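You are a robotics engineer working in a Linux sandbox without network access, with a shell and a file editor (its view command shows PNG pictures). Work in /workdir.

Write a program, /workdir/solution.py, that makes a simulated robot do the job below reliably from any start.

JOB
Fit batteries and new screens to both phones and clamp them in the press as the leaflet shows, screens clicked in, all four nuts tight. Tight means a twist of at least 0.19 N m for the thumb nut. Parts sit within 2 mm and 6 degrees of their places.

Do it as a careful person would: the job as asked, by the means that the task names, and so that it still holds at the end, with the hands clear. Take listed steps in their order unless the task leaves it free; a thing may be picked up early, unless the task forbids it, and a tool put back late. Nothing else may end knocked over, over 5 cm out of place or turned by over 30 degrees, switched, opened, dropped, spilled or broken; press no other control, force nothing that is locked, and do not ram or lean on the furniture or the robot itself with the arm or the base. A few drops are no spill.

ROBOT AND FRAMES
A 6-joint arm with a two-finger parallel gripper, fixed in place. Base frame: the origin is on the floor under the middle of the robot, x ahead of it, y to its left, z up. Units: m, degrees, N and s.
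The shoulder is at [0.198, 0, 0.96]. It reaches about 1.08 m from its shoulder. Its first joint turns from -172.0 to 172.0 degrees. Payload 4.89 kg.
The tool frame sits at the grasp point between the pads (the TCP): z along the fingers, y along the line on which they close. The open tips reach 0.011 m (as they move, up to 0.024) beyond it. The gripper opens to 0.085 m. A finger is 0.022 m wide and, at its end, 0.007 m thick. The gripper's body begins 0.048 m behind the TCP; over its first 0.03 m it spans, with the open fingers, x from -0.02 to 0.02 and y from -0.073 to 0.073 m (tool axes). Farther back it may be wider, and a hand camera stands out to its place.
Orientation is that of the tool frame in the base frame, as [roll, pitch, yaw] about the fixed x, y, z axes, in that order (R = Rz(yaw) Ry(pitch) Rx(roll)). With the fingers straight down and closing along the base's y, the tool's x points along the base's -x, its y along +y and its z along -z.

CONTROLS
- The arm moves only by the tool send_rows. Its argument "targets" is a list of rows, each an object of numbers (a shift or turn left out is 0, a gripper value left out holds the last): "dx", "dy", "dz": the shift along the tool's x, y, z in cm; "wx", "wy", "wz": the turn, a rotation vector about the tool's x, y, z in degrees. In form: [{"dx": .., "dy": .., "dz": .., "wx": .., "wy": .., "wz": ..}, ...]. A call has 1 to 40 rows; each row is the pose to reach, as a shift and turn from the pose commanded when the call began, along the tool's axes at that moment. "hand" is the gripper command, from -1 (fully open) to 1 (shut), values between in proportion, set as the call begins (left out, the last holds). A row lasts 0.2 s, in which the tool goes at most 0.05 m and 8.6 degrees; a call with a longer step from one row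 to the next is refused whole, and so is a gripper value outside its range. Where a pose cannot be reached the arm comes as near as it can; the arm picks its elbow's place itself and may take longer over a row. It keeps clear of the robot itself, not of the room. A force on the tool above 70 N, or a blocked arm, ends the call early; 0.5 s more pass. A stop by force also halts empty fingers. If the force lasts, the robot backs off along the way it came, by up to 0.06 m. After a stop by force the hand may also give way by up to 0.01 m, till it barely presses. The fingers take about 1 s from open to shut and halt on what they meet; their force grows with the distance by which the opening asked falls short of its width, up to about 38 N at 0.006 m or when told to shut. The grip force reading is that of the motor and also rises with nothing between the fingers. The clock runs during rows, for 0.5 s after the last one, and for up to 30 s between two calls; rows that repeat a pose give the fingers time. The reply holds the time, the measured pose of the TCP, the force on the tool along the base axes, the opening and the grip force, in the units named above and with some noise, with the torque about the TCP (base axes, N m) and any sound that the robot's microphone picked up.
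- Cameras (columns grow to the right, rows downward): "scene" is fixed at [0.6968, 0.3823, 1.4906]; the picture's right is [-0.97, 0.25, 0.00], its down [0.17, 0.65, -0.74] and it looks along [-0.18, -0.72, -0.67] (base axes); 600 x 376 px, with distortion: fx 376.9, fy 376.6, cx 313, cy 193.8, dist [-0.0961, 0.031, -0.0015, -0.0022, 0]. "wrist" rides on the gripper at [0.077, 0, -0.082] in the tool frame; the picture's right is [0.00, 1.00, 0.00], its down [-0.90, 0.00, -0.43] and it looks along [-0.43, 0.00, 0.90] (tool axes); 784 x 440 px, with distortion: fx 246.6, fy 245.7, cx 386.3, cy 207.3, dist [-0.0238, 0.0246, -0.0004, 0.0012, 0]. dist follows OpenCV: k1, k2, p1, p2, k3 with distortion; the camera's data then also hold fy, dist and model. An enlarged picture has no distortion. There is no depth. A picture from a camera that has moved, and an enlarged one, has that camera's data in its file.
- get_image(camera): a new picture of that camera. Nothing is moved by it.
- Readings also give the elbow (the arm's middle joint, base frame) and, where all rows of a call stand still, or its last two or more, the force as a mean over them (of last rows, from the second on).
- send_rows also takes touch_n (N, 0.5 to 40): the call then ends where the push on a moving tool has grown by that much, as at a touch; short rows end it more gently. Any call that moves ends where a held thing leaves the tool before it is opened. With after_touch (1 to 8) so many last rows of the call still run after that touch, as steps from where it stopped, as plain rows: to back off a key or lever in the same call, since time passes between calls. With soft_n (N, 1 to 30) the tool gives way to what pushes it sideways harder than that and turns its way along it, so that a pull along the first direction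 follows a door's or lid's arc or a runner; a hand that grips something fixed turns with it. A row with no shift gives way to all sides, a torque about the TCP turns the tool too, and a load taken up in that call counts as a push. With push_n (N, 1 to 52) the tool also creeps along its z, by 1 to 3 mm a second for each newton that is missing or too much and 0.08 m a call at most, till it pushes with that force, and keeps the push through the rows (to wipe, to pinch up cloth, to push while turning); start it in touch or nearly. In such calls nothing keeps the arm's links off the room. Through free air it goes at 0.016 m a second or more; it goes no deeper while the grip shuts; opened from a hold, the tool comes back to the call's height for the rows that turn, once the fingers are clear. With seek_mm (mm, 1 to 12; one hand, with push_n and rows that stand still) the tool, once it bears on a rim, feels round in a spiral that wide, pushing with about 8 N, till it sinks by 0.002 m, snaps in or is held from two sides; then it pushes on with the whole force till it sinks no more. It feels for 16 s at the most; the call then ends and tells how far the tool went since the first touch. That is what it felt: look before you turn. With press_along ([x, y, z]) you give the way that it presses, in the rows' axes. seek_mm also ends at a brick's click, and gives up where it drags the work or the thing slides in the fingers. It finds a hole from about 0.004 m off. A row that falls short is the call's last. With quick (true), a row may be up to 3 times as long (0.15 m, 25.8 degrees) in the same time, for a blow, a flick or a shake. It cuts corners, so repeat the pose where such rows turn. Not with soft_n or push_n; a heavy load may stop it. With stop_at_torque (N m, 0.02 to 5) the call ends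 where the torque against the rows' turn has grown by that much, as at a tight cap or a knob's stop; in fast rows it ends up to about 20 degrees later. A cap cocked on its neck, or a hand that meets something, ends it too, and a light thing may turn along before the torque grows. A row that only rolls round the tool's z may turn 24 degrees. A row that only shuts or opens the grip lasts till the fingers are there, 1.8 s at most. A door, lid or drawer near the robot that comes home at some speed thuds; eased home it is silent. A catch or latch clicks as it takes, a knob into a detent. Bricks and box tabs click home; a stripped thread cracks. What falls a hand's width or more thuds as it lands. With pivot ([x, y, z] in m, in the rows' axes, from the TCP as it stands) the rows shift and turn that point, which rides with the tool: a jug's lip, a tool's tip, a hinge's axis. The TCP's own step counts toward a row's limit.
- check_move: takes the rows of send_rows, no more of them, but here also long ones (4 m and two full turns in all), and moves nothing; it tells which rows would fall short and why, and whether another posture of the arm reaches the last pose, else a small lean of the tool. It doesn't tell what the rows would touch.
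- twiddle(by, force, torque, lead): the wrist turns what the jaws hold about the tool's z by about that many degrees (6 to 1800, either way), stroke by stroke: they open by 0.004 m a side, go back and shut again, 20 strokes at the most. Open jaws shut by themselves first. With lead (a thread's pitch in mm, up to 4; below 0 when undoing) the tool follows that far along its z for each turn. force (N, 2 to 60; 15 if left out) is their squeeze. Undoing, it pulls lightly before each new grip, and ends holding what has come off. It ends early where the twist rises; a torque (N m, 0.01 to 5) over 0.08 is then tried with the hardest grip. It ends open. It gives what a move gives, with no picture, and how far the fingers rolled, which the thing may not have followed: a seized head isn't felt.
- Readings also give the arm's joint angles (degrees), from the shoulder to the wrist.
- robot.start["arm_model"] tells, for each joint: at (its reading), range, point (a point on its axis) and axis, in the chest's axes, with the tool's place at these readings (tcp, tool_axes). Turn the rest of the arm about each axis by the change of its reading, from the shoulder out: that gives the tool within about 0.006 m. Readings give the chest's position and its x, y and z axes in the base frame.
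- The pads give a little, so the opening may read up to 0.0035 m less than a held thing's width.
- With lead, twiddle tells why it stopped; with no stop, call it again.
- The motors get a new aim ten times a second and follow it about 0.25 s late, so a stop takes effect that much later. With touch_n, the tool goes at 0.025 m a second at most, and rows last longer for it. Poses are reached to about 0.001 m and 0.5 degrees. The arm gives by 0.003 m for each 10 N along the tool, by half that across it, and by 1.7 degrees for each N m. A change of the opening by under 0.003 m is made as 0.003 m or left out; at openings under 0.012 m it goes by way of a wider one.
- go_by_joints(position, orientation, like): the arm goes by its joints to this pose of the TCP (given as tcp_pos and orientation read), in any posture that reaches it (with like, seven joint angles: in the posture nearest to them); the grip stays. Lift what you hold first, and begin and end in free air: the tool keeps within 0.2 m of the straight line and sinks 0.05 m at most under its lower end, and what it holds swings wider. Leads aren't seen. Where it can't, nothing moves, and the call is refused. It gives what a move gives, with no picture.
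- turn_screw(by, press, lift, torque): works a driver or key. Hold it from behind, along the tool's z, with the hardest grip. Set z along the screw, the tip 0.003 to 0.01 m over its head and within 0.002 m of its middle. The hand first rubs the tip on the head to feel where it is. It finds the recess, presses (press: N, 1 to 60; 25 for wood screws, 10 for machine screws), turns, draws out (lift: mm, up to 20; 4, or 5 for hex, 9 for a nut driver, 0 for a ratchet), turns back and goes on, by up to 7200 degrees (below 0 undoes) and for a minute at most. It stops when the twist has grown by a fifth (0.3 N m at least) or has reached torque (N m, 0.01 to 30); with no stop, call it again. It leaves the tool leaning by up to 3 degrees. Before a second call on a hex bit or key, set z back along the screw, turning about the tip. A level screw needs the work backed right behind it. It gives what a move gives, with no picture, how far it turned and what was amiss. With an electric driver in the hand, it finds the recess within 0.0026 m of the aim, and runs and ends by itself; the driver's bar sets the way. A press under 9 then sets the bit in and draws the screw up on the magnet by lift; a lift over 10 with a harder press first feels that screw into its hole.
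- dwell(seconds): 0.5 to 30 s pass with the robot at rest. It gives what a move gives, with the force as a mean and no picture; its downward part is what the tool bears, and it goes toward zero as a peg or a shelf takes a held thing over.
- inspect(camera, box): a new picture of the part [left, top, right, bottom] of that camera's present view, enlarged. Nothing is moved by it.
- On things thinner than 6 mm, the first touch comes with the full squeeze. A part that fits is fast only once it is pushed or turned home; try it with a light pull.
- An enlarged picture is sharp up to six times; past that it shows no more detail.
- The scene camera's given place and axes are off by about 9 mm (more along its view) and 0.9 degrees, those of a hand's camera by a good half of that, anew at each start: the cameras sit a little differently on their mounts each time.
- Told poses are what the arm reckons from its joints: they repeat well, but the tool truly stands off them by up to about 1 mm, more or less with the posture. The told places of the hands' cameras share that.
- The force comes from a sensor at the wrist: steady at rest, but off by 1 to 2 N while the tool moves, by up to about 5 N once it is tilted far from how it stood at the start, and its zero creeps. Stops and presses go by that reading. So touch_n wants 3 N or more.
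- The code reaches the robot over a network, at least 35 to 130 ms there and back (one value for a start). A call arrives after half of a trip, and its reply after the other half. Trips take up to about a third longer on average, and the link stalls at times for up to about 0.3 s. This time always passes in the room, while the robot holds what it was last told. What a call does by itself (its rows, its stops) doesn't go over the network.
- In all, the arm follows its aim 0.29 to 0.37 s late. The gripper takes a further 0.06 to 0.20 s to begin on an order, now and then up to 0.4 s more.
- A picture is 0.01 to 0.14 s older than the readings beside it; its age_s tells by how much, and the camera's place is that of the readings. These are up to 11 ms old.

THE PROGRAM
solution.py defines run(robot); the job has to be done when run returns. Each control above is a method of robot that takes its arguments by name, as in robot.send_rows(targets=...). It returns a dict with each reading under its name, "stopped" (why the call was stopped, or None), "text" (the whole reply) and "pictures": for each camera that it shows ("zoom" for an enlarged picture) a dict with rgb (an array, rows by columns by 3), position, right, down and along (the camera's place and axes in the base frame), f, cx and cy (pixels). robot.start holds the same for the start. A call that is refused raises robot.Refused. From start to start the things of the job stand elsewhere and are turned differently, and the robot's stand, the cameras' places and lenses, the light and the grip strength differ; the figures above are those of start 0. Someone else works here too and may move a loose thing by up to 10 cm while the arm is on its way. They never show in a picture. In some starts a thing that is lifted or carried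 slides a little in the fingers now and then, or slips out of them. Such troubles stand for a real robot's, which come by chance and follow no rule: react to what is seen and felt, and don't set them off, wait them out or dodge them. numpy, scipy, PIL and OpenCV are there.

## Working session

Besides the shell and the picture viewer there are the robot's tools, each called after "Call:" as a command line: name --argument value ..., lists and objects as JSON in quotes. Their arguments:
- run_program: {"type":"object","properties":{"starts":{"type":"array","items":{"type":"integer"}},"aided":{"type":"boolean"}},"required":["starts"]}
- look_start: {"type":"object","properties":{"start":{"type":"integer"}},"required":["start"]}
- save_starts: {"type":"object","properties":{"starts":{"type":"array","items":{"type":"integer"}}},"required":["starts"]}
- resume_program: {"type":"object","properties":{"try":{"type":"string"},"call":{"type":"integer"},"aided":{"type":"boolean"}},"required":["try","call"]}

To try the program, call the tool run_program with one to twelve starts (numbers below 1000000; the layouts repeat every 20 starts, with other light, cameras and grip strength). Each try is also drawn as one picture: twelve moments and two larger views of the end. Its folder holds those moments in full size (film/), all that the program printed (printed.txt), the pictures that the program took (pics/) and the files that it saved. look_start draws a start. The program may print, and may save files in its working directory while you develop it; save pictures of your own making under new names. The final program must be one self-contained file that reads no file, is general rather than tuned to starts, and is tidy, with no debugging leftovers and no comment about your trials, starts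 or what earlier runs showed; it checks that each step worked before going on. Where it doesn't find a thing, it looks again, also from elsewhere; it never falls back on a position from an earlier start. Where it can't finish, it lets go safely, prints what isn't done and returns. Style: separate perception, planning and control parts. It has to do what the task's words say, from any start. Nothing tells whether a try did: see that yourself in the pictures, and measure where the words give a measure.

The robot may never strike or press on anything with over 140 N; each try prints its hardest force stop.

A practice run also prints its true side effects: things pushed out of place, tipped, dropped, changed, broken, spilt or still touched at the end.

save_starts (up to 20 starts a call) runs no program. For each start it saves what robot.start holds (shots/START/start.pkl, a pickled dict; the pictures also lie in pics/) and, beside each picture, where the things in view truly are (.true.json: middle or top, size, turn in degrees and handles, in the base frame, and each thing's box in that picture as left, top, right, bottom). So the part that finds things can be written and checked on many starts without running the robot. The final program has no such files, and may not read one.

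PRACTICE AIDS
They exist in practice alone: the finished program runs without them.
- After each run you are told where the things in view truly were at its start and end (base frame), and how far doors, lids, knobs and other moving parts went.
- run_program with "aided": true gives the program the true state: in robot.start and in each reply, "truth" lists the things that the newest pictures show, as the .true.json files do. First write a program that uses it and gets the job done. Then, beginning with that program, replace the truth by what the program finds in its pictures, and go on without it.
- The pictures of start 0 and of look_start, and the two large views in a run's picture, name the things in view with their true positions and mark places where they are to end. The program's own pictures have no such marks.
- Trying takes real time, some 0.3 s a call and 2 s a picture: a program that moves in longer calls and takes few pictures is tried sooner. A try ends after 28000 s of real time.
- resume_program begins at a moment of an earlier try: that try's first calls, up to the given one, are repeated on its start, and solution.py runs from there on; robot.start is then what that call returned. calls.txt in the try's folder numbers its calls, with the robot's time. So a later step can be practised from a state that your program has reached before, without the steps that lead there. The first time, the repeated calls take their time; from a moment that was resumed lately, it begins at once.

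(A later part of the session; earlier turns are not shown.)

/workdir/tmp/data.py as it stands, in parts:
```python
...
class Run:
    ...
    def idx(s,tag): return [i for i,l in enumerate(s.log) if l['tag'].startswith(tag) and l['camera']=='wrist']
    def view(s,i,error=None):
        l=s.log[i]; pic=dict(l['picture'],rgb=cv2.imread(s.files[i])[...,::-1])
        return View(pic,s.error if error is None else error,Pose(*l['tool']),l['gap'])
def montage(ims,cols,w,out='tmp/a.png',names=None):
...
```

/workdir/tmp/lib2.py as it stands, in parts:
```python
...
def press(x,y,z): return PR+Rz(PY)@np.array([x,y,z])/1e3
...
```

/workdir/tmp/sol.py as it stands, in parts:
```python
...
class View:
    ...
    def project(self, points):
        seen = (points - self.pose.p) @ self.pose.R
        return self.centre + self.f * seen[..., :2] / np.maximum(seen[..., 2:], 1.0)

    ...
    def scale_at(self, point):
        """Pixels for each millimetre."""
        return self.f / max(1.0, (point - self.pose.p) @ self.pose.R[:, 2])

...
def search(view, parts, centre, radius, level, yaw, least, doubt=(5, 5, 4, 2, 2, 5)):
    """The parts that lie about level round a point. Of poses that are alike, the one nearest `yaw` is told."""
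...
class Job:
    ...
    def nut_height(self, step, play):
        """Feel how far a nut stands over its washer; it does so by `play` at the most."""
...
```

```bash
cd /workdir && show(){ awk -v a=$2 -v b=$3 '{ if (match($0,/^    #[0-9]+/)) n=substr($0,6,RLENGTH-5)+0; if (n>=a && n<=b) print }' runs/018_start$1/trace.txt | grep -v -E 'picture|^> ' | sed 's/the commanded pose is now the measured one//; s/T-\?0.0[0-9]* //; s/send //; s/array//; s/  */ /g' | cut -c1-150; echo; }; show 22 258 276; show 29 253 268;  show 25 335 352; grep -h PRESS runs/018*/trace.txt | cut -c1-120
```

```text
 #258 317.2 {} p[154.1 30.2 68.7] F[ 0.2 0.3 -2.2] gap 55.9/47.6 | press [ 2. 1. 14.] t0
 #259 318.9 {} p[50. 1.1 67.7] F[-0.4 -0.2 -2.7] gap 55.9/47.5 | press [ 2. 1. 14.] t0
 #260 319.9 {} p[51.2 1.9 57.2] F[ 0.2 0.2 -1.6] gap 55.9/48.0 | press [ 2. 1. 15.] t0
 fit (([-0.02, -0.1 , 0.25, -0.11, -0.05, 0.01]), 0.92)
< measure_hold plate: [ 0.96 -1.08 20.15] look [ 0.05 -0. -0.83 0.11 -0.11 -0.02] (1s)
 #262 321.1 {} p[51.1 1.8 57.3] F[ 0.2 0.2 -1.7] gap 55.9/47.7 | press [ 2. 1. 15.] t0
 #263 326.4 {'touch_n': 6.0} p[50.9 1.5 37.2] F[ 0.2 -0.2 -2.1] gap 55.9/47.7 !! stopped in row 24: touch | blue p [ 2. 0. 33.] t0 | silico [ 2. 1. 25
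 #264 328.3 {} p[51. 1.7 57.1] F[ 0.3 0.2 -2.2] gap 55.9/48.0 | press [ 2. 1. 15.] t0
 fit (([-0.02, -0.11, 0.27, -0.19, -0.03, 0. ]), 0.93)
< measure_hold plate: [ 0.96 -1.08 20.15] look [ 0.05 -0. -0.83 0.11 -0.11 -0.02] (1s)
 #266 329.4 {} p[51. 1.7 57. ] F[ 0.3 0.1 -2.3] gap 55.9/47.7 | press [ 2. 1. 15.] t0
 #267 334.6 {'touch_n': 6.0} p[50.7 1.7 37.2] F[ 0.3 -0.2 -1.7] gap 55.9/47.9 !! stopped in row 23: touch | blue p [ 2. -0. 33.] t0 | silico [ 2. 1. 2
 #268 336.4 {} p[50.6 1.5 57.1] F[ 0. 0. -1.8] gap 55.9/47.5 | press [ 1. 0. 15.] t0
 fit (([-0.02, -0.11, 0.29, -0.2 , -0.02, 0. ]), 0.92)
< measure_hold plate: [ 0.96 -1.08 20.15] look [ 0.05 -0. -0.83 0.11 -0.11 -0.02] (1s)
 #270 337.5 {} p[50.9 2.9 56.3] F[ 0. -0.2 -1.8] gap 55.9/47.8 | press [ 2. -0. 14.] t0
 #271 339.6 {'touch_n': 6.0} p[51.1 2.5 54. ] F[-0.3 0.4 -1.9] gap 55.9/47.4 !! stopped in row 8: touch | silico [ 3. 2. 42.] t0 | press [ 2. 0. 15.] 
 #272 340.6 {} p[51.3 2.5 57. ] F[ 0.7 0.5 -2.8] gap 55.9/48.4 | press [ 2. 0. 15.] t0
 fit (([-0.02, -0.11, 0.34, -0.31, -0.02, 0. ]), 0.92)
< measure_hold plate: [ 0.96 -1.08 20.15] look [ 0.05 -0. -0.83 0.11 -0.11 -0.02] (1s)
 #274 341.7 {} p[51.1 0.4 57.2] F[ 0.6 -0.2 -2.2] gap 55.9/47.6 | press [ 2. 1. 15.] t0
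 #275 347.8 {'touch_n': 6.0} p[50.9 0.7 33. ] F[-0.1 0.4 2.9] gap 55.9/48.0 | blue p [ 1. 0. 29.] t0 | silico [ 1. 1. 21.] t0 | press [ 2. 1. 15.] t0 
 #276 349.6 {'hand': -0.45} p[50.8 0.5 33.3] F[0.3 0.1 0.1] gap 62.4/0.0

 #253 330.9 {} p[-167.1 78.1 68. ] F[ 1. -0.6 -2.5] gap 56.2/50.2 | press [ 2. 0. 15.] t0
 #254 332.7 {} p[-52.9 -0.2 68.1] F[ 1.3 -0.2 -1.9] gap 56.2/50.0 | press [ 2. 0. 15.] t0
 #255 333.8 {} p[-53.3 0.2 57.4] F[ 0.2 0. -1.8] gap 56.2/50.1 | press [ 1. 1. 15.] t0
 fit (([ 0.01, -0.08, 0.24, -0.13, -0.01, -0.04]), 0.93)
< measure_hold plate: [ 0.12 -0.74 20.45] look [-0.02 0.11 -0.7 -0.05 -0.03 0.01] (1s)
 #257 335.1 {} p[-53.3 0.2 57.4] F[ 0.3 -0.1 -1.9] gap 56.2/49.9 | press [ 1. 1. 15.] t0
 #258 340.7 {'touch_n': 6.0} p[-53.1 0.7 37.3] F[ 0.8 -0.9 -2.1] gap 56.2/49.9 !! stopped in row 25: touch | gold p [ 2. -1. 33.] t0 | silico [ 2. 1. 
 #259 342.9 {} p[-52.9 0.1 57.3] F[ 1.1 -0.7 -2.2] gap 56.2/49.5 | press [ 1. 1. 15.] t0
 fit (([ 0. , -0.09, 0.25, -0.28, -0.02, -0.06]), 0.93)
< measure_hold plate: [ 0.12 -0.74 20.45] look [-0.02 0.11 -0.7 -0.05 -0.03 0.01] (1s)
 #261 344.1 {} p[-52.9 0.1 57.1] F[ 1.1 -0.1 -2.3] gap 56.2/49.9 | press [ 1. 1. 15.] t0
 #262 349.7 {'touch_n': 6.0} p[-53.1 0.4 37.2] F[ 0.5 0. -1.4] gap 56.2/49.6 !! stopped in row 25: touch | gold p [ 2. -1. 33.] t0 | silico [ 2. 1. 25
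 #263 351.9 {} p[-53.2 0.6 57.4] F[ 0.7 0.5 -2.3] gap 56.2/50.1 | press [ 1. -0. 15.] t0
 fit (([ 0. , -0.12, 0.29, -0.67, 0.02, -0.11]), 0.94)
< measure_hold plate: [ 0.12 -0.74 20.45] look [-0.02 0.11 -0.7 -0.05 -0.03 0.01] (1s)
 #265 353.1 {} p[-53.3 1.3 57.6] F[ 0.2 0. -2.1] gap 56.2/49.6 | press [ 1. 1. 16.] t0
 #266 355.3 {'touch_n': 6.0} p[-53.4 1. 53.7] F[-0.3 -0.2 -2.1] gap 56.2/49.7 !! stopped in row 8: touch | silico [ 2. 0. 42.] t0 | press [ 1. -0. 15.
 #267 356.4 {} p[-53.4 1.2 57.5] F[ 0.4 -0.2 -2.7] gap 56.2/49.5 | press [ 2. -0. 16.] t0
 fit (([-0. , -0.1 , 0.3 , -0.63, -0.03, -0.14]), 0.93)
< measure_hold plate: [ 0.12 -0.74 20.45] look [-0.02 0.11 -0.7 -0.05 -0.03 0.01] (1s)

 #335 431.8 {} p[ 52. -76.7 58.7] F[ 0.6 -0.1 0.6] gap 18.0/21.3 | washer [ 0. 0. 20.] t0
 fit (([ 0.03, 0.07, -0.12, -0.09, -0. , 0. ]), 0.98)
< measure_hold washer: [ 0.74 -0.74 21.44] look [ 0. 0.17 -0.23 0.02 -0.01 0. ] (1s)
 #337 432.9 {} p[ 51.9 -76.7 58.7] F[0.3 0. 0.4] gap 18.0/21.9 | washer [-0. 0. 20.] t0
 #338 434.9 {'touch_n': 6.0} p[ 51.8 -76.9 55.3] F[0.7 0.1 0.7] gap 18.0/21.3 !! stopped in row 7: touch | washer [-0. 0. 19.] t1
 #339 435.9 {} p[ 51.9 -76.8 58.6] F[ 1.2 -0.4 0.1] gap 18.0/21.4 | washer [-0. 0. 20.] t1
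 fit (([ 0.04, 0.23, -0.31, -0.37, 0. , 0. ]), 0.98)
< measure_hold washer: [ 0.74 -0.74 21.44] look [ 0. 0.17 -0.23 0.02 -0.01 0. ] (1s)
 #341 437.1 {} p[ 51.9 -76.9 58.5] F[ 0.9 -0.2 0.2] gap 18.0/21.3 | washer [-0. 0. 20.] t1
 #342 439.2 {'touch_n': 6.0} p[ 51.6 -77.4 54.9] F[ 0.5 -0.2 -0.1] gap 18.0/21.0 !! stopped in row 8: touch | washer [ 1. 0. 20.] t3
 #343 440.2 {} p[ 51.8 -77.2 57.9] F[ 0.5 0.4 -0.3] gap 18.0/21.0 | washer [ 1. 0. 20.] t3
 fit (([ 0.05, 0.32, -0.46, -0.59, 0.01, -0. ]), 0.94)
< measure_hold washer: [ 0.74 -0.74 21.44] look [ 0. 0.17 -0.23 0.02 -0.01 0. ] (1s)
 #345 441.4 {} p[ 51.2 -76.4 58.8] F[0. 0.2 0.3] gap 18.0/21.4 | washer [ 0. -0. 20.] t3
 #346 443.5 {'touch_n': 6.0} p[ 51.9 -76.3 54.8] F[ 1. 0.3 -0.1] gap 18.0/21.4 !! stopped in row 8: touch | washer [ 0. 0. 19.] t9
 #347 444.5 {} p[ 51.7 -75.8 58.7] F[0.6 0.5 0. ] gap 18.0/20.9 | washer [ 1. 0. 20.] t9
 fit (([ 0. , -0.31, -0.26, -0.22, 0.01, -0. ]), 0.78)
 fit (([-0.01, 0.45, -1.33, -0.08, 0.01, -0. ]), 0.76)
 fit None
 fit None
 fit (([ 0.12, 3.18, -6.53, -0.21, 0.01, -0. ]), 0.57)
 fit (([ 0.01, 1.95, -2. , -0.21, 0.02, -0. ]), 0.87)
 fit None
 fit None
 fit None
 fit (([-0.25, 1.38, -0.43, -0.01, -0.01, -0. ]), 0.75)
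< measure_hold washer: [ 0.74 -0.74 21.44] look [ 0. 0.17 -0.23 0.02 -0.01 0. ] (1s)
 #349 445.9 {} p[ 52. -78.4 58.3] F[1.1 0.3 0.4] gap 18.0/21.4 | washer [ 0. -0. 19.] t9
 #350 450.0 {'touch_n': 6.0} p[ 51.6 -78.2 46.2] F[ 0.5 -0.2 1.8] gap 18.0/21.4 !! stopped in row 18: touch | washer [ 0. 0. 19.] t9
 #351 451.4 {'hand': 0.44} p[ 51.6 -78.2 46.1] F[ 0.4 -0.2 0.6] gap 24.1/0.0
 #352 452.5 {} p[ 51.9 -78. 71.8] F[ 0.6 -0.1 0.2] gap 24.1/0.0
< place washer at the front in the blue bay: True (41s)

PRESS [ 588.77 -461.19  753.01] -134.57338330347798 [ 0.26 -1.09 -1.04 -0.9   0.41 -0.65 -0.35 -0.03  0.4 ] [ 53.6  197.
PRESS [ 518.36 -461.14  753.4 ] -134.79001595103227 [ 1.3  -0.99 -0.96  0.23  0.1  -0.38 -0.28 -0.08 -0.14] [ 61.82 205.
PRESS [ 446.4  -392.48  752.74] -135.02614970282337 [-1.84 -0.63  2.47  0.26  0.05 -0.01 -0.18 -0.23 -0.36] [-11.53 214.
PRESS [ 519.52 -248.79  754.01] -135.05201627768776 [-3.73  3.85 -0.89  0.27  0.06 -0.06 -0.22 -0.13  0.02] [  0.22 216.
PRESS [ 588.26 -390.41  753.84] -134.70152592104176 [-2.81 -1.24 -4.23  0.51 -0.54 -0.2  -0.41 -0.11  0.12] [-79.89 198.
PRESS [ 587.83 -320.54  753.1 ] -134.8680690960195 [  2.83  -1.21 -10.45  -0.01   0.16  -0.17  -0.31  -0.23   0.08] [ 20
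PRESS [ 552.58 -284.7   753.23] -135.33338957392698 [ 5.2  -2.81  0.92  0.18 -0.68  0.4  -0.27 -0.13 -0.08] [-15.3  198.
PRESS [ 553.3  -284.79  753.57] -134.77611002709 [-3.48 -3.56  7.64  0.59 -0.48 -0.22 -0.17 -0.15  0.03] [104.71 189.13 
PRESS [ 447.14 -389.99  753.46] -134.7684619507548 [ 1.37  0.81 -5.05  0.15  0.03  0.12 -0.34 -0.18  0.06] [-42.95 222.6
PRESS [ 553.32 -426.56  753.06] -135.49048249453162 [-1.61 -2.84  0.9   0.1  -0.31  0.88 -0.28 -0.1  -0.07] [ 83.   219.
PRESS [ 553.15 -284.42  752.76] -134.630520254746 [ 3.65  0.96  2.56 -0.58  0.12 -0.05 -0.11 -0.21 -0.12] [-83.23 190.49
PRESS [ 588.71 -248.39  753.56] -134.82744069543452 [ 1.64  1.71  3.85  0.12  0.29 -0.15 -0.17 -0.18 -0.23] [ 94.21 206.
```

```bash
cd /workdir && cat > tmp/t4.py <<'E'
from data import *
ims=[];nm=[]
r=Run('runs/018_start29')
for i in r.idx('measure_hold plate')[:1]+r.idx('inspect_step plate')[:2]+r.idx('measure_hold washer')[:1]: ims.append(r.view(i).rgb); nm.append(i)
def crop(v,P,h=26):
    c=v.project(P); s=v.scale_at(P)*h
    g=np.mgrid[-1:1:300j,-1.3:1.3:390j]; return cv2.remap(v.rgb,(c[0]+g[1]*s).astype('f'),(c[1]+g[0]*s).astype('f'),cv2.INTER_CUBIC)
for tag in ('measure_hold gold','measure_hold pad','inspect_step pad','measure_hold batt'):
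    v=r.view(r.idx(tag)[0]); ims.append(crop(v,r.press@(-52,-78,18))); nm.append(tag)
montage(ims,4,400,names=nm)
E
python tmp/t4.py; ls runs | head -30
```

```text
002_start13
003_start0
004_start0
005_start0
006_start0
007_start0
008_start0
009_start0
010_start0
011_start0
012_start0
013_start0
014_start0
014_start1
014_start2
014_start5
015_start11
015_start12
015_start13
015_start15
015_start18
015_start3
015_start7
015_start9
016_start0
017_start24
017_start38
017_start45
018_start20
018_start21
```

View /workdir/tmp/a.png

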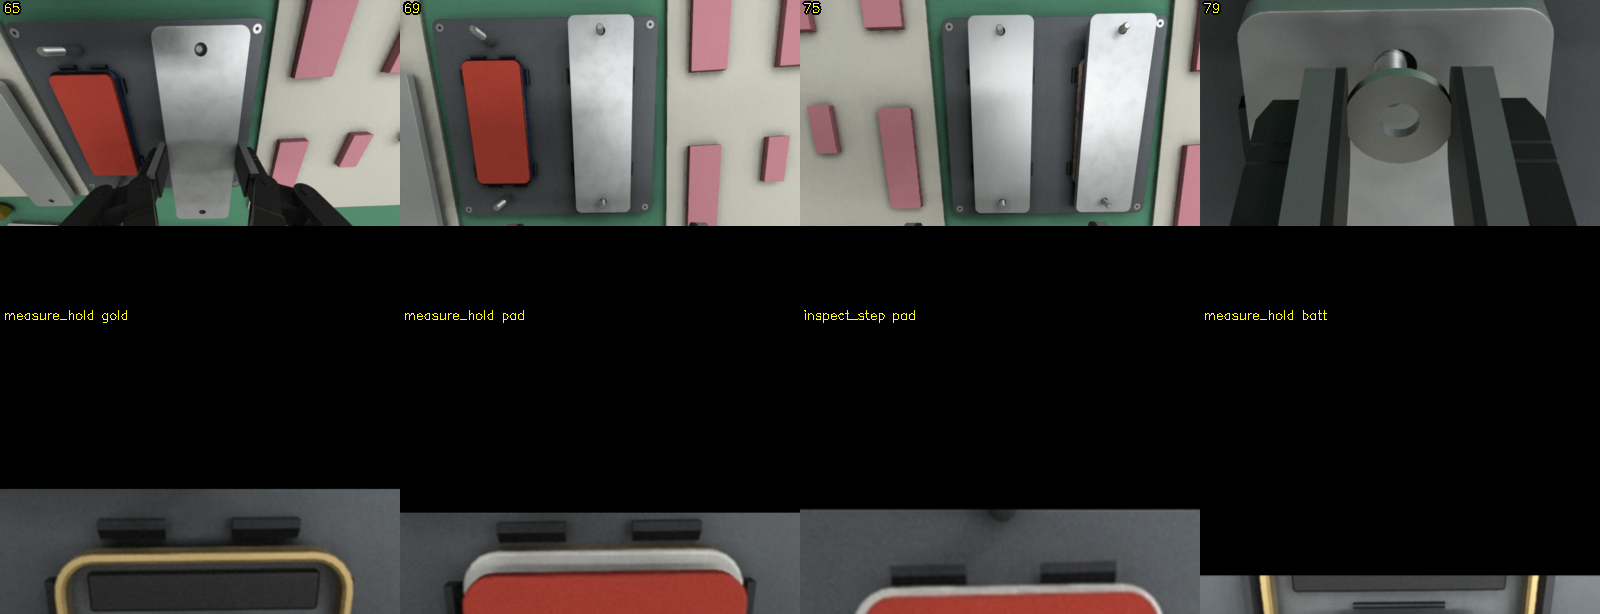

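```bash
cd /workdir && cat > tmp/t4.py <<'E'
from data import *
ims=[];nm=[]
def crop(v,P,h=20):
    c=v.project(P); s=v.scale_at(P)*h
    g=np.mgrid[-1:1:380j,-1:1:380j]; im=cv2.remap(v.rgb,(c[0]+g[1]*s).astype('f'),(c[1]+g[0]*s).astype('f'),cv2.INTER_CUBIC); return (im.clip(0,255)/255)**.7*255
for d in ('runs/018_start29','runs/018_start25'):
    r=Run(d)
    I=r.idx('calibrate')
    for i,P in ((I[2],(52,78,17)),(I[5],(52,-78,17)),(I[7],(-52,78,17)),(r.idx('measure_hold plate')[0],(52,-78,17))):
        ims.append(crop(r.view(i),r.press@P)); nm.append(i)
montage(ims,4,380,names=nm)
E
python tmp/t4.py; grep -l -i stud runs/0*/printed.txt | head; ls tmp/*.png | head -40
```

```text
tmp/a.png
tmp/b.png
tmp/c.png
tmp/m_scene0.png
tmp/m_scene1.png
tmp/m_wrist0.png
tmp/m_wrist1.png
```

View /workdir/tmp/a.png

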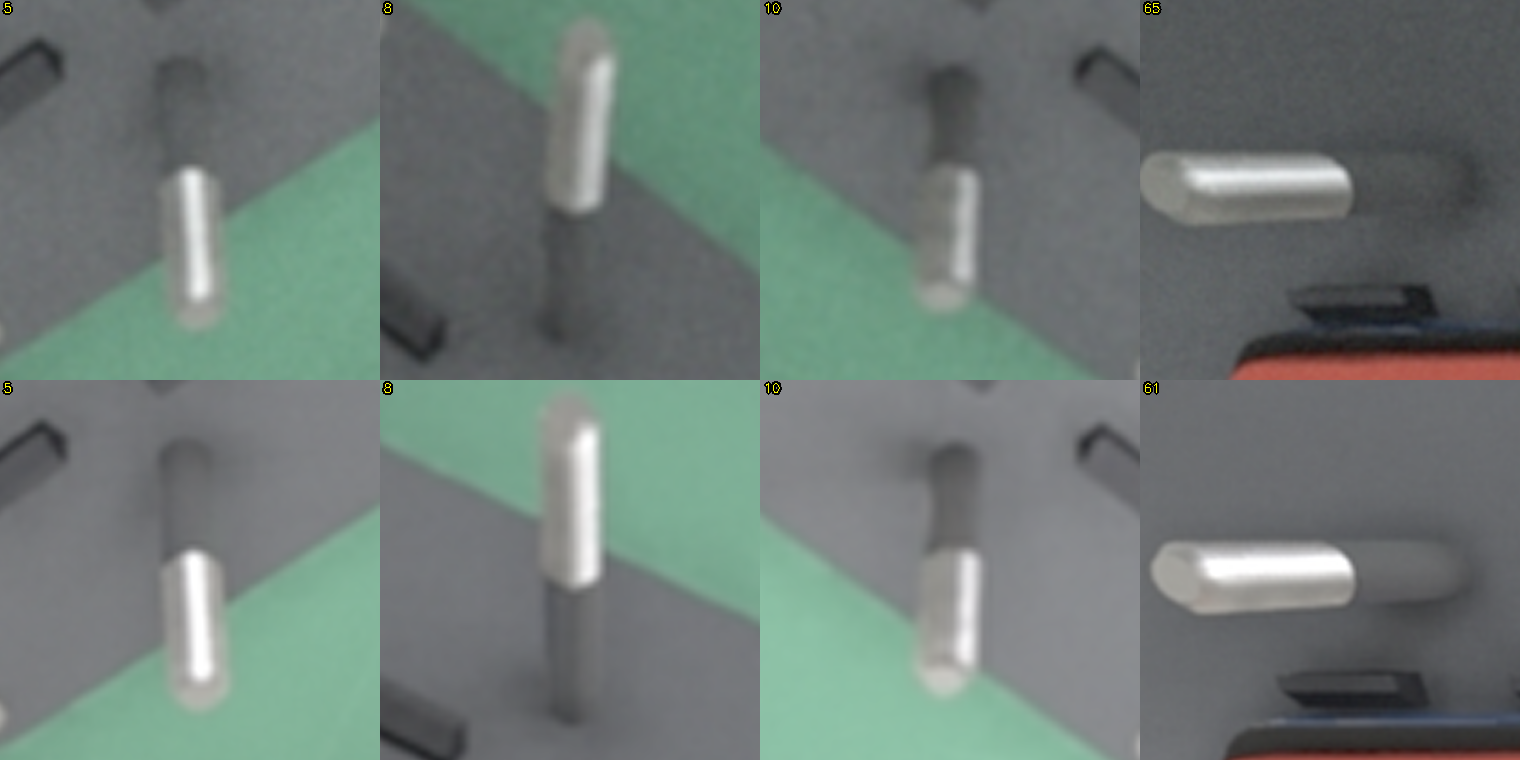

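```bash
cd /workdir && cat > tmp/t4.py <<'E'
from data import *
ims=[];nm=[]
for s,tag in ((21,'white'),(24,'plate'),(29,'washer'),(26,'washer')):
    r=Run(f'runs/018_start{s}')
    I=[r.idx('scan')[-1],r.idx('look_closely '+tag)[-1],r.idx('pick '+tag)[-1]]
    for i in I: ims.append(r.view(i).rgb); nm.append((s,i,r.log[i]['tag']))
montage(ims,3,520,names=nm)
E
python tmp/t4.py; for s in 21 24 29; do grep -B22 -m1 Traceback runs/018_start$s/trace.txt | grep -v -E 'picture|^> |scan' | sed 's/send //; s/array//; s/  */ /g' | cut -c1-130 | head -9; echo; done
```

```text
 #164 216.1 {'hand': -1.0} p[-141.5 -74.6 66.9] F[ 0.2 0.6 -0.4] T0.0 gap 84.8/0.0
 #165 217.8 {'hand': -1.0} p[-138.9 -16.5 203. ] F[-0.2 -0.1 0.4] T0.0 gap 84.8/0.1
 #167 220.8 {'hand': -1.0} p[-140.9 -2.9 86.5] F[-0.5 0.2 0.3] T0.02 gap 84.8/0.1
< look_closely white screen: <white screen [-142.14 -61.38 -10.97 -0.65 5.91 -3.52] 1.00> (2s)
 #169 222.6 {'hand': -0.5} p[-140.8 -73.9 67.6] F[ 0.2 0.7 -0.1] T0.03 gap 64.1/0.1
 #170 223.9 {'hand': -0.5} p[-141.1 -73.5 23.5] F[-0.4 0.2 0.3] T0.02 gap 64.1/0.0
 fit (([-0.32, -0.14, 0.41, 0.25, 0.11, 0.08]), 0.99)
 #172 225.1 {} p[-139.2 -73.6 20.2] F[-5.6 -0.8 13.7] T-0.05 gap 65.2/5.5
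 #173 226.3 {'touch_n': 5.0} p[-140.6 -73.4 21. ] F[ 0. -0.4 4.3] T0.02 gap 64.1/1.0 !! stopped in row 3: touch

 #308 378.4 {'hand': -1.0} p[125.2 19.1 67.9] F[-0.2 0. -1.3] T-0.03 gap 85.1/0.0
 #309 380.0 {'hand': -1.0} p[120.3 80.4 200.1] F[-0.4 0.4 -0.2] T-0.02 gap 85.1/0.0
 #311 382.4 {'hand': -1.0} p[116.6 80. 116.6] F[-0.1 0.8 0.1] T0.0 gap 85.1/0.0
< look_closely plate: <plate [118.05 19.74 -4.09 -0.23 18.96 -0.02] 0.81> (2s)
 #313 384.1 {'hand': -0.59} p[125.1 19.6 68.7] F[-0.8 -0.5 -0.5] T-0.04 gap 68.4/0.0
 #314 385.2 {'hand': -0.59} p[124.9 19.5 36.7] F[-0.4 0.3 -0.3] T-0.05 gap 68.4/0.0
 fit (([-0.71, -0.01, -0.13, 0.13, 2.32, 0.14]), 0.99)
 #316 386.3 {} p[124.9 19.5 27. ] F[-0.6 0.1 -0.2] T-0.04 gap 68.4/0.1
 #317 387.8 {'touch_n': 5.0} p[125. 19.2 21.4] F[-1.5 1.1 1.3] T-0.09 gap 68.4/0.8 !! stopped in row 5: touch

 #378 500.3 {'hand': -1.0} p[ -78.3 -112.2 68.5] F[ 0.3 0.3 -0.4] T-0.04 gap 85.3/0.1
 #379 502.0 {'hand': -1.0} p[-81.5 -53.2 205.6] F[ 0.3 0. -0.7] T-0.01 gap 85.3/0.2
 #381 504.7 {'hand': -1.0} p[-65.3 -52.7 67.5] F[0.3 0.7 0. ] T0.02 gap 85.3/0.0
 #382 505.9 {'hand': -1.0} p[-65.3 -52.8 55.2] F[0.2 0.6 0.9] T0.01 gap 85.3/0.0
< look_closely washer: <washer [ -78.55 -110.09 -13.38 -0.56 -0.71 -0. ] 1.00> (3s)
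 #384 508.0 {'hand': 0.3} p[-65.4 -52.7 67.9] F[0.5 0.6 1.1] T0.0 gap 29.9/0.0
 #385 509.6 {'hand': 0.3} p[ -78.8 -112. 68.4] F[0.6 0.7 0.3] T-0.04 gap 29.9/0.0
 #386 510.9 {'hand': 0.3} p[ -78.8 -112.1 24.9] F[0.1 0. 0.5] T-0.03 gap 29.9/0.1
 fit None
```

View /workdir/tmp/a.png

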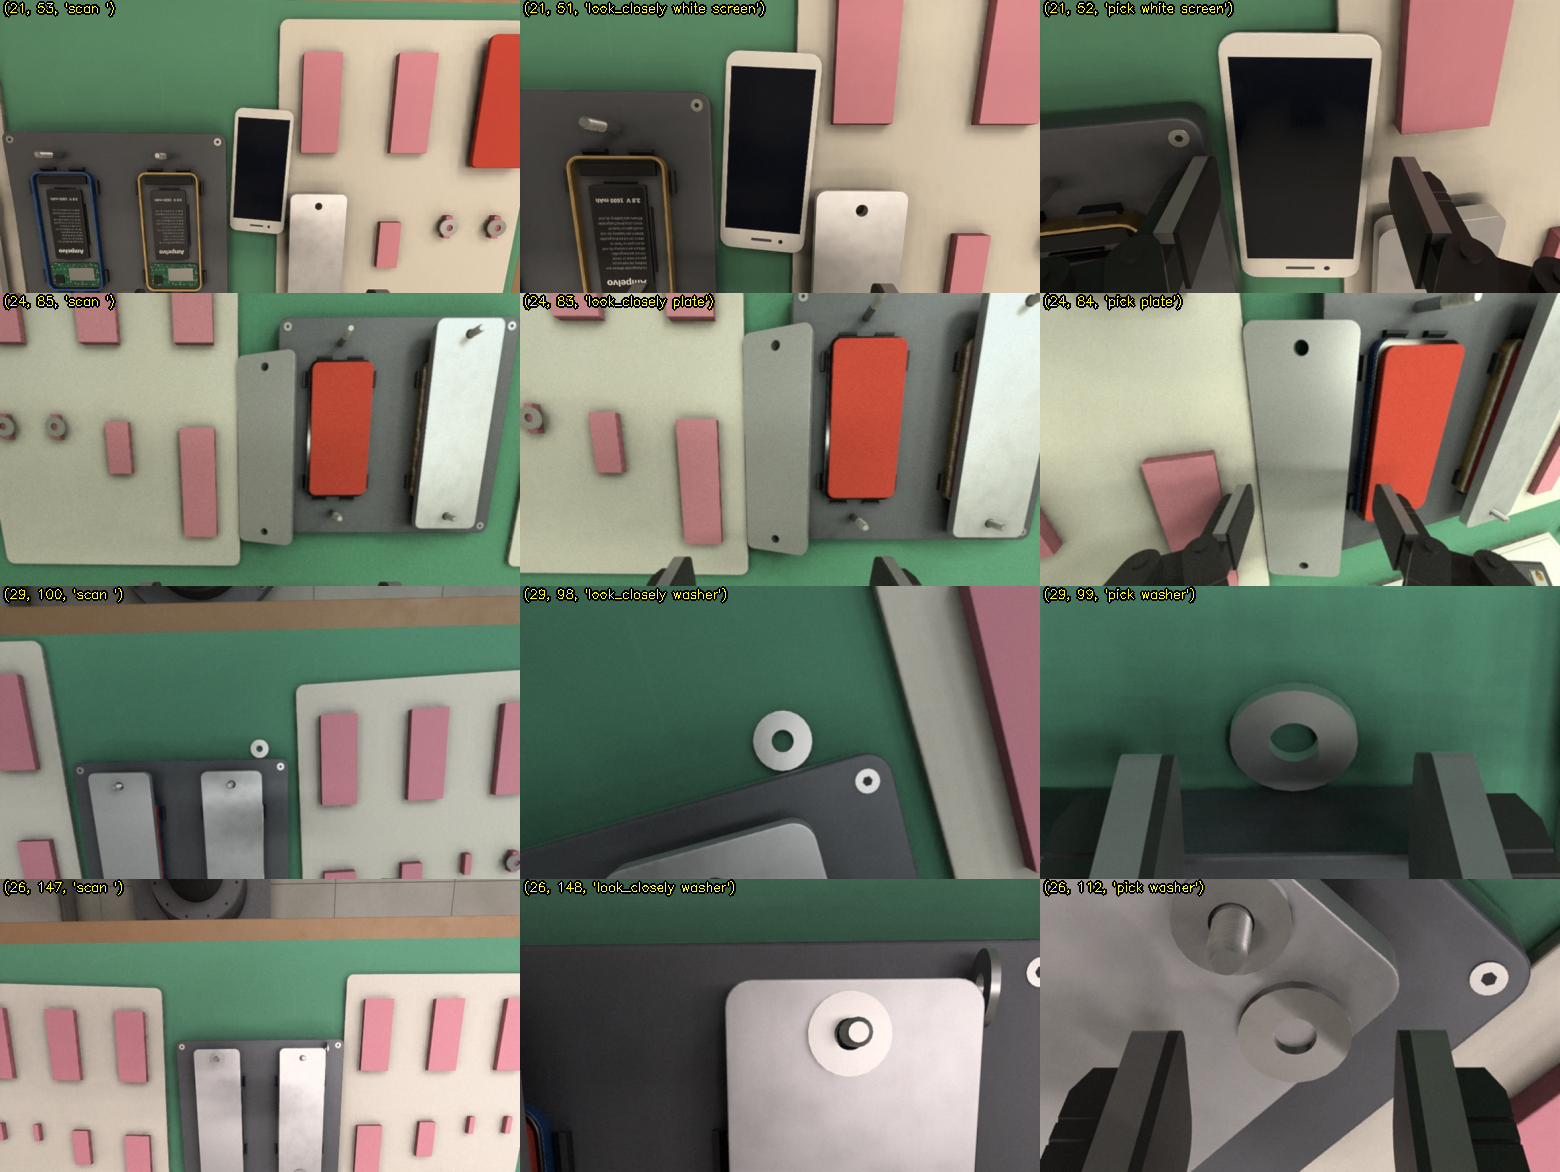

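```bash
cd /workdir && python - <<'E'
import re,glob,numpy as np
np.set_printoptions(precision=2,suppress=True,linewidth=200)
for d in sorted(glob.glob('runs/018*')):
    T=open(d+'/trace.txt').read(); pz=float(re.search(r'PRESS \[\s*\S+\s+\S+\s+([\d.]+)',T).group(1))
    row=[];ys=[]
    for m in re.finditer(r'< pick (\w+).*?: \[(.*?)\] look \[(.*?)\]',T):
        h=[float(x) for x in m.group(2).split()]; l=[float(x) for x in m.group(3).split()]
        row.append(f'{m.group(1)[:2]}{l[2]:+.1f}'); ys.append(h[1])
    print(d[-2:],f'{pz-754:+.1f} y{np.median(ys):+.2f}±{np.std(ys):.2f}',' '.join(row))
E
grep -E '< (turn_nut|nut_height)' runs/018_start20/trace.txt | head -24 | cut -c1-110;  grep -E '< (turn_nut|nut_height)' runs/018_start22/trace.txt | tail -16 | cut -c1-110
```

```text
20 -1.0 y+0.24±0.03 go+0.1 bl+0.1 ba-0.4 ba-0.4 wh+0.7 bl+0.1 pa-0.5 pa-0.6 pl+0.1 pl-0.1 wa+0.3 wa+0.3 wa+0.2 wa+0.3 nu+1.0 nu+0.8 nu+0.2 nu+0.5
21 -0.6 y+0.25±0.01 go-0.3 bl-0.7 ba-0.9 ba-0.8 wh+0.1
22 -1.3 y-1.19±0.09 go-0.8 bl-1.1 ba-1.1 ba-1.0 wh-0.2 bl-0.6 pa-1.3 pa-1.5 pl-0.8 pl-0.8 wa-0.2 wa-0.1 wa-0.4 wa-0.5 nu+0.2 nu+0.7 nu+0.3 nu-0.1
23 +0.0 y+0.31±0.04 go-0.2 bl-0.5 bl-0.3 ba-0.7 ba-0.1 wh-0.1 bl-0.4 pa-1.1 pa-0.8 pl-0.6 pl-0.5 wa-0.1 wa-0.2 wa-0.2 wa-0.3 nu-0.1 nu-0.3 nu+0.6 nu+0.2
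24 -0.2 y+0.58±0.04 go-0.7 bl-0.6 ba-0.9 ba-0.7 wh+0.2 bl-0.4 pa-1.1 pa-0.9 pl-0.4 pl-0.5
25 -0.9 y-0.77±0.03 go-0.4 bl-0.6 ba-0.8 ba-0.9 wh+0.4 bl-0.5 pa-0.9 pa-0.9 pl-0.5 pl-0.7 wa+0.0 wa-0.1 wa-0.2 wa-0.5 nu+0.0 nu-0.1 nu+0.1 nu-0.1
26 -0.8 y-0.85±0.04 go-0.4 bl-0.5 ba-0.9 ba-0.9 wh+0.6 bl-0.5 pa-1.0 pa-0.9 pl-0.7 pl-0.9 wa-0.3 wa-0.2 wa-0.3 wa-0.7
27 -0.4 y+0.09±0.02 go-0.1 bl-0.3 ba-0.5 ba-0.5 wh+0.3 bl+0.3 pa-0.7 pa-0.6 pl-0.1 pl-0.3 wa-0.0 wa-0.1 wa+0.1 wa-0.2 nu+0.4 nu+0.6 nu+0.3 nu+0.2
28 -0.5 y+0.36±0.03 go-0.3 bl-0.3 ba-0.7 ba-0.7 wh+0.3 bl-0.5 pa-0.9 pa-1.0 pl-0.3 pl-0.5 pl-0.5 wa-0.1 wa-0.1 wa-0.1 wa-0.1
29 -0.9 y-0.80±0.06 go-0.4 bl-0.6 bl-0.7 ba-1.2 ba-1.0 wh-0.2 bl-0.6 pa-1.3 pa-0.9 pl-0.7 pl-0.8 wa-0.3
30 -1.2 y-0.61±0.05 go-0.5 bl-0.3 ba-1.0 ba-0.8 wh+0.1 bl-0.0 pa-1.1 pa-0.8 pl-0.8 pl-0.5 pl-0.6 wa-0.7 wa-0.6 wa-0.2 wa-0.5 nu-0.3 nu-0.3 nu-0.1 nu+0.0
31 -0.4 y+0.31±0.03 go-0.5 bl-0.6 ba-0.9 ba-0.9 wh+0.5 bl-0.4 pa-0.9 pa-1.0 pa-1.1 pl-0.6 pl-0.7 wa-0.3 wa-0.2 wa-0.1 wa-0.3 nu-0.0 nu+0.7 nu-0.1 nu+0.0
< nut_height nut at the front in the gold bay: 6.693301455330129 (4s)
< turn_nut nut at the front in the gold bay: [870.0, False] (56s)
< nut_height nut at the front in the gold bay: 4.393301455330175 (8s)
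< turn_nut nut at the front in the gold bay: [900.0, False] (56s)
< nut_height nut at the front in the gold bay: 1.9933014553301973 (3s)
< turn_nut nut at the front in the gold bay: [430.0, False] (37s)
< nut_height nut at the front in the gold bay: 0.6933014553301291 (7s)
< nut_height nut at the back in the gold bay: 6.793301455330152 (5s)
< turn_nut nut at the back in the gold bay: [900.0, False] (43s)
< nut_height nut at the back in the gold bay: 4.293301455330152 (3s)
< turn_nut nut at the back in the gold bay: [900.0, False] (56s)
< nut_height nut at the back in the gold bay: 1.7933014553301518 (7s)
< turn_nut nut at the back in the gold bay: [150.0, False] (28s)
< nut_height nut at the back in the gold bay: 1.1933014553302428 (11s)
< turn_nut nut at the front in the gold bay: [0.0, False] (32s)
< turn_nut nut at the back in the gold bay: [0.0, False] (15s)
< turn_nut nut at the front in the gold bay: [0.0, False] (32s)
< turn_nut nut at the back in the gold bay: [0.0, False] (17s)
< turn_nut nut at the front in the gold bay: [0.0, False] (18s)
< turn_nut nut at the back in the gold bay: [0.0, False] (16s)
< turn_nut nut at the front in the gold bay: [0.0, False] (18s)
< turn_nut nut at the back in the gold bay: [0.0, False] (17s)
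< nut_height nut at the front in the gold bay: 0.6933014553301291 (11s)
< nut_height nut at the back in the gold bay: 1.2933014553301518 (8s)
< turn_nut nut at the back in the gold bay: [363.0, True] (111s)
< nut_height nut at the back in the gold bay: 6.857281644231875 (10s)
< turn_nut nut at the back in the gold bay: [17.0, False] (25s)
< nut_height nut at the back in the gold bay: 6.657281644231944 (8s)
< turn_nut nut at the back in the gold bay: [442.0, False] (124s)
< nut_height nut at the back in the gold bay: 5.257281644231966 (10s)
< turn_nut nut at the back in the gold bay: [1.0, False] (30s)
< nut_height nut at the back in the gold bay: 5.257281644231966 (6s)
< turn_nut nut at the back in the gold bay: [1.0, False] (23s)
< nut_height nut at the back in the gold bay: 5.557281644231921 (9s)
< turn_nut nut at the back in the gold bay: [1.0, False] (44s)
< nut_height nut at the back in the gold bay: 5.357281644231989 (7s)
< turn_nut nut at the back in the gold bay: [1.0, False] (44s)
< nut_height nut at the back in the gold bay: 5.457281644232012 (8s)
< turn_nut nut at the back in the gold bay: [1.0, False] (43s)
< nut_height nut at the back in the gold bay: 5.557281644231921 (6s)
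```

```bash
cd /workdir && grep -E 'twid' runs/018_start20/trace.txt | head -14 | sed 's/send //; s/array//; s/  */ /g; s/.force.: 15.0, //; s/, .lead.: 1.0//' | cut -c1-260; grep -h -E 'twid' runs/018_start*/trace.txt | sed 's/.*!!//; s/|.*//; s/[0-9.]\+/N/g' | sort | uniq -c; awk '/#51[0-4] /' runs/018_start20/trace.txt | cut -c1-200;  python - <<'E'
import pickle
s=pickle.load(open('/workdir/shots/0/start.pkl','rb')); print(s['arm_model']['range']); print([k for k in s])
E
```

```text
 #468 683.1 twid {'by': 900.0, 'torque': 0.06} p[-52.4 -78.6 56.8] F[ 0.2 -0.2 0.3] T0.02 gap 36.0/0.0 !! fingers rolled: 870.0 strokes: 6
 #477 768.5 twid {'by': 900.0, 'torque': 0.06} p[-52.3 -78.9 54.8] F[ 0.7 0. -0.3] T0.02 gap 38.4/0.1 !! fingers rolled: 900.0 strokes: 7
 #484 812.5 twid {'by': 429.59, 'torque': 0.06} p[-51.9 -78.2 53.2] F[-0.1 0. -0. ] T0.03 gap 38.4/0.2 !! fingers rolled: 430.0 strokes: 4
 #498 898.6 twid {'by': 900.0, 'torque': 0.06} p[-50.9 78.2 57.2] F[ 0.5 -0.2 -0.1] T0.01 gap 38.1/0.1 !! fingers rolled: 900.0 strokes: 7
 #505 974.1 twid {'by': 900.0, 'torque': 0.06} p[-51.1 77.9 55.3] F[ 0.5 0.2 -0.4] T0.02 gap 38.1/0.0 !! fingers rolled: 900.0 strokes: 7
 #512 991.0 twid {'by': 357.59, 'torque': 0.06} p[-51.5 77.6 53.3] F[-0.1 0. 0.4] T0.07 gap 25.2/48.6 !! heard: pop fingers rolled: 150.0 strokes: 2 stopped: it has come off its thread and is still held | thumb [-0. 0. 21.] t0
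 #523 1019.9 twid {'by': 720.0, 'torque': 0.06} p[-52.4 -77.8 51.6] F[1.8 0.2 0.3] T0.13 gap 24.1/48.8 !! fingers rolled: 0.0 strokes: 2 stopped: it has come off its thread and is still held
 #529 1031.0 twid {'by': 720.0, 'torque': 0.06} p[-51.4 78.1 51.7] F[0.4 0.3 0.5] T0.01 gap 25.5/49.4 !! fingers rolled: 0.0 strokes: 1 stopped: it has come off its thread and is still held | thumb [ 1. -0. 20.] t0
 #535 1049.1 twid {'by': 720.0, 'torque': 0.15} p[-52.4 -77.8 52.9] F[ 1.7 -0.1 0.3] T0.08 gap 24.1/48.4 !! fingers rolled: 0.0 strokes: 2 stopped: it has come off its thread and is still held
 #541 1060.0 twid {'by': 720.0, 'torque': 0.15} p[-51.2 77.9 51.7] F[0.3 0.4 1.1] T0.0 gap 24.1/48.9 !! fingers rolled: 0.0 strokes: 1 stopped: it has come off its thread and is still held | thumb [ 0. 0. 20.] t0
 #547 1071.2 twid {'by': 720.0, 'torque': 0.28} p[-52.5 -78.1 53. ] F[1.4 0. 0.2] T-0.21 gap 24.1/48.8 !! fingers rolled: 0.0 strokes: 1 stopped: it has come off its thread and is still held
 #553 1082.1 twid {'by': 720.0, 'torque': 0.28} p[-51.4 78.1 51.3] F[1.1 0.2 0.4] T0.01 gap 24.1/49.1 !! fingers rolled: 0.0 strokes: 1 stopped: it has come off its thread and is still held | thumb [ 1. -0. 19.] t0
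 #559 1093.2 twid {'by': 720.0, 'torque': 0.28} p[-52.4 -77.9 52.3] F[0.8 0.4 0.3] T-0.2 gap 24.1/48.2 !! fingers rolled: 0.0 strokes: 1 stopped: it has come off its thread and is still held
 #565 1104.1 twid {'by': 720.0, 'torque': 0.28} p[-51.4 78.3 52.4] F[ 0.8 -0.3 0.7] T0.01 gap 24.1/48.5 !! fingers rolled: 0.0 strokes: 1 stopped: it has come off its thread and is still held | thumb [ 1. -0. 20.] t0
     69  fingers rolled: N strokes: N
      8  fingers rolled: N strokes: N stopped: it has come off its thread and is still held
     15  fingers rolled: N strokes: N stopped: it has come off its thread and is still held 
     81  fingers rolled: N strokes: N stopped: the twist at the wrist rose to the torque asked for
      4  heard: pop fingers rolled: N strokes: N stopped: it has come off its thread and is still held 
    #510 981.5 send {'hand': 0.12} p[-51.8  77.6  69.7] F[0.2 0.1 0.2] T0.03 gap 38.1/0.2
    #511 983.8 send {'touch_n': 5.0} p[-51.9  77.9  53.6] F[ 0.7 -0.2  0.4] T0.05 gap 38.1/0.1
    #512 991.0 twid {'by': 357.59, 'force': 15.0, 'torque': 0.06, 'lead': 1.0} p[-51.5  77.6  53.3] F[-0.1  0.   0.4] T0.07 gap 25.2/48.6 !! heard: pop fingers rolled: 150.0 strokes: 2 stopped: it has
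    #513 992.4 send {} p[-51.1  77.6  75.8] F[0.7 0.  0.7] T0.04 gap 0.0/39.2 !! stopped in row 2: the held thing left the tool; the commanded pose is now the measured one
    #514 993.5 send {'hand': 0.99} p[-50.8  77.5  79.7] F[ 0.7 -0.3  0.1] T0.03 gap 0.0/40.2
[[-170.0, 170.0], [-95.0, 112.0], [0.0, 0.0], [2.0, 164.0], [-66.0, 273.0], [-170.0, 170.0], [-175.0, 175.0]]
['stopped', 'text', 'clock', 'tcp_pos', 'orientation', 'wrist_force', 'ft_torque', 'finger_gap', 'grip_force', 'joint angles', 'elbow', 'chest position', 'chest axes', 'pictures', 'arm_model']
```

```bash
cd /workdir && python - <<'E'
import re,glob
for d in sorted(glob.glob('runs/018*')):
    row=[];cur=''
    for l in open(d+'/trace.txt'):
        m=re.match(r'> (turn_nut|nut_height) nut at the (\w).* (\w)\w+ bay',l)
        if m: cur=m.group(3).upper()+m.group(2)
        m=re.search(r"#(\d+) \S+ twid \{'by': ([\d.]+).*'torque': ([\d.]+).* T(\S+) .*rolled: ([\d.]+) strokes: (\d+)(.*)",l)
        if m:
            if float(m.group(5))>800 and 'stopped' not in l: continue
            row.append(f"{cur}:{float(m.group(5)):.0f}/{m.group(6)}"+('T'+m.group(3)[2:] if 'rose' in l else '')+(' POP' if 'pop' in l else '')+(f' OFF#{m.group(1)}' if 'come off' in l else ''))
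        elif 'heard' in l and 'snap' not in l: row.append('HEARD'+l.split('heard')[1].strip()[:10]+l[4:9])
        m=re.match(r'< nut_height.*: (\S+)',l)
        if m and float(m.group(1))<2.2: row.append(f'{cur}={float(m.group(1)):.1f}')
    if row: print(d[-2:],', '.join(row)); print()
E
grep -h heard runs/018*/trace.txt | sed 's/.*heard: //; s/ .*//' | sort | uniq -c
```

```text
20 Gf=2.0, Gf:430/4, Gf=0.7, Gb=1.8, Gb:150/2 POP OFF#512, Gb=1.2, Gf:0/2 OFF#523, Gb:0/1 OFF#529, Gf:0/2 OFF#535, Gb:0/1 OFF#541, Gf:0/1 OFF#547, Gb:0/1 OFF#553, Gf:0/1 OFF#559, Gb:0/1 OFF#565, Gf=0.7, Gb=1.3, Bf=1.7, Bf:322/3, Bf=0.8, Bb=1.8, Bb:275/4T06, Bb=0.8, Bf:1/2T06, Bb:16/2T06, Bf:13/2T15, Bb:16/2T15, Bf:18/2T28, Bb:0/2T28, Bf:0/2T28, Bb:71/2T28, Bf=0.7, Bb=0.7

22 Gf:522/6T06, Gf=1.3, Gb:363/5T06, Gb:17/1 OFF#524, Gb:442/5 POP OFF#532, Gb:1/1 OFF#540, Gb:1/1 OFF#547, Gb:1/2 OFF#554, HEARD: pop#558 , Gb:1/2 OFF#561, Gb:1/2 POP OFF#568, HEARD: pop#572 

23 Gf=1.7, Gf:320/3, Gf=0.6, Gb=1.7, Gb:320/3, Gb=0.8, Gf:140/4 OFF#527, Gb:94/3T06, Gf:17/2T15, Gb:33/2T15, Gf:20/2T28, Gb:37/2T28, Gf:47/2T28, Gb:0/2T28, Gf=-0.1, Gb=-0.0, Bf=1.5, Bf:248/3, Bf=0.8, Bb=1.5, Bb:248/3, Bb=0.8, Bf:161/4 OFF#649, Bb:151/4T06, Bf:0/2T15, Bb:56/2T15, Bf:50/2T28, Bb:16/2T28, Bf:0/2T28, Bb:39/2T28, Bf=-0.1, Bb=0.2

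25 Gf=1.9, Gf:395/4, Gf=0.6, Gb=1.6, Gb:239/4T06, Gb=1.1, Gf:0/2T06, Gb:16/2T06, Gf:6/2T15, Gb:80/3T15, Gf:18/2T28, Gb:8/2T28, Gf:19/2T28, Gb:20/2T28, Gf=0.7, Gb=0.6, Bf=1.6, Bf:287/3, Bf=0.9, Bb=1.8, Bb:359/4, Bb=1.1, Bf:107/3 OFF#689, Bb:27/2T06, Bf:9/2T15, Bb:46/2T15, Bf:49/2T28, Bb:39/2T28, Bf:0/2T28, Bb:42/2T28, Bf=0.6, Bb=0.5

27 Gf=1.5, Gf:261/3, Gf=0.7, Gb=1.5, Gb:261/3, Gb=0.8, Gf:96/3 OFF#520, Gb:100/3T06, Gf:6/2T15, Gb:0/2T15, Gf:8/2T28, Gb:151/4T28, Gf:17/2T28, Gb:0/2T28, Gf=0.3, Gb=0.2, Bf=1.6, Bf:297/3, Bf=0.4, Bb=1.5, Bb:261/3, Bb=0.9, Bf:31/2T06, Bb:70/2T06, Bf:13/2T15, Bb:40/2T15, Bf:18/2T28, Bb:0/2T28, Bf:0/2T28, Bb:8/2T28, Bf=0.3, Bb=0.4

30 Gf=1.7, Gf:338/4, Gf=0.9, Gb=1.7, Gb:338/4, Gb=0.6, Gf:8/2T06, Gb:13/2T06, Gf:96/3 POP OFF#575, Gb:0/1 OFF#581, Gf:0/1 OFF#587, Gb:0/1 OFF#593, Gf:0/1 OFF#599, Gb:8/1 OFF#605, Gf=0.5, Gb=0.7, Bf=1.9, Bf:410/4, Bf=0.6, Bb=1.8, Bb:374/4, Bb=0.6, Bf:16/2T06, Bb:27/2T06, Bf:26/2T15, Bb:41/2T15, Bf:7/2T28, Bb:44/2T28, Bf:8/2T28, Bb:0/2T28, Bf=0.6, Bb=0.4

31 Gf=1.0, Gb=1.3, Gf:322/5T06, Gb:218/4T06, Gf:1/2T15, Gb:66/2T15, Gf:1/2T28, Gb:25/2T28, Gf:9/2T28, Gb:27/2T28, Gf=0.4, Gb=0.2, Bf=1.4, Bf:230/3, Bf=0.7, Bb=1.5, Bb:266/3, Bb=0.7, Bf:174/4 OFF#623, Bb:40/2T06, Bf:9/2T15, Bb:103/3T15, Bf:16/2T28, Bb:1/2T28, Bf:117/3T28, Bb:1/2T28, Bf=0.1, Bb=0.1

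      6 pop
     25 snap
```

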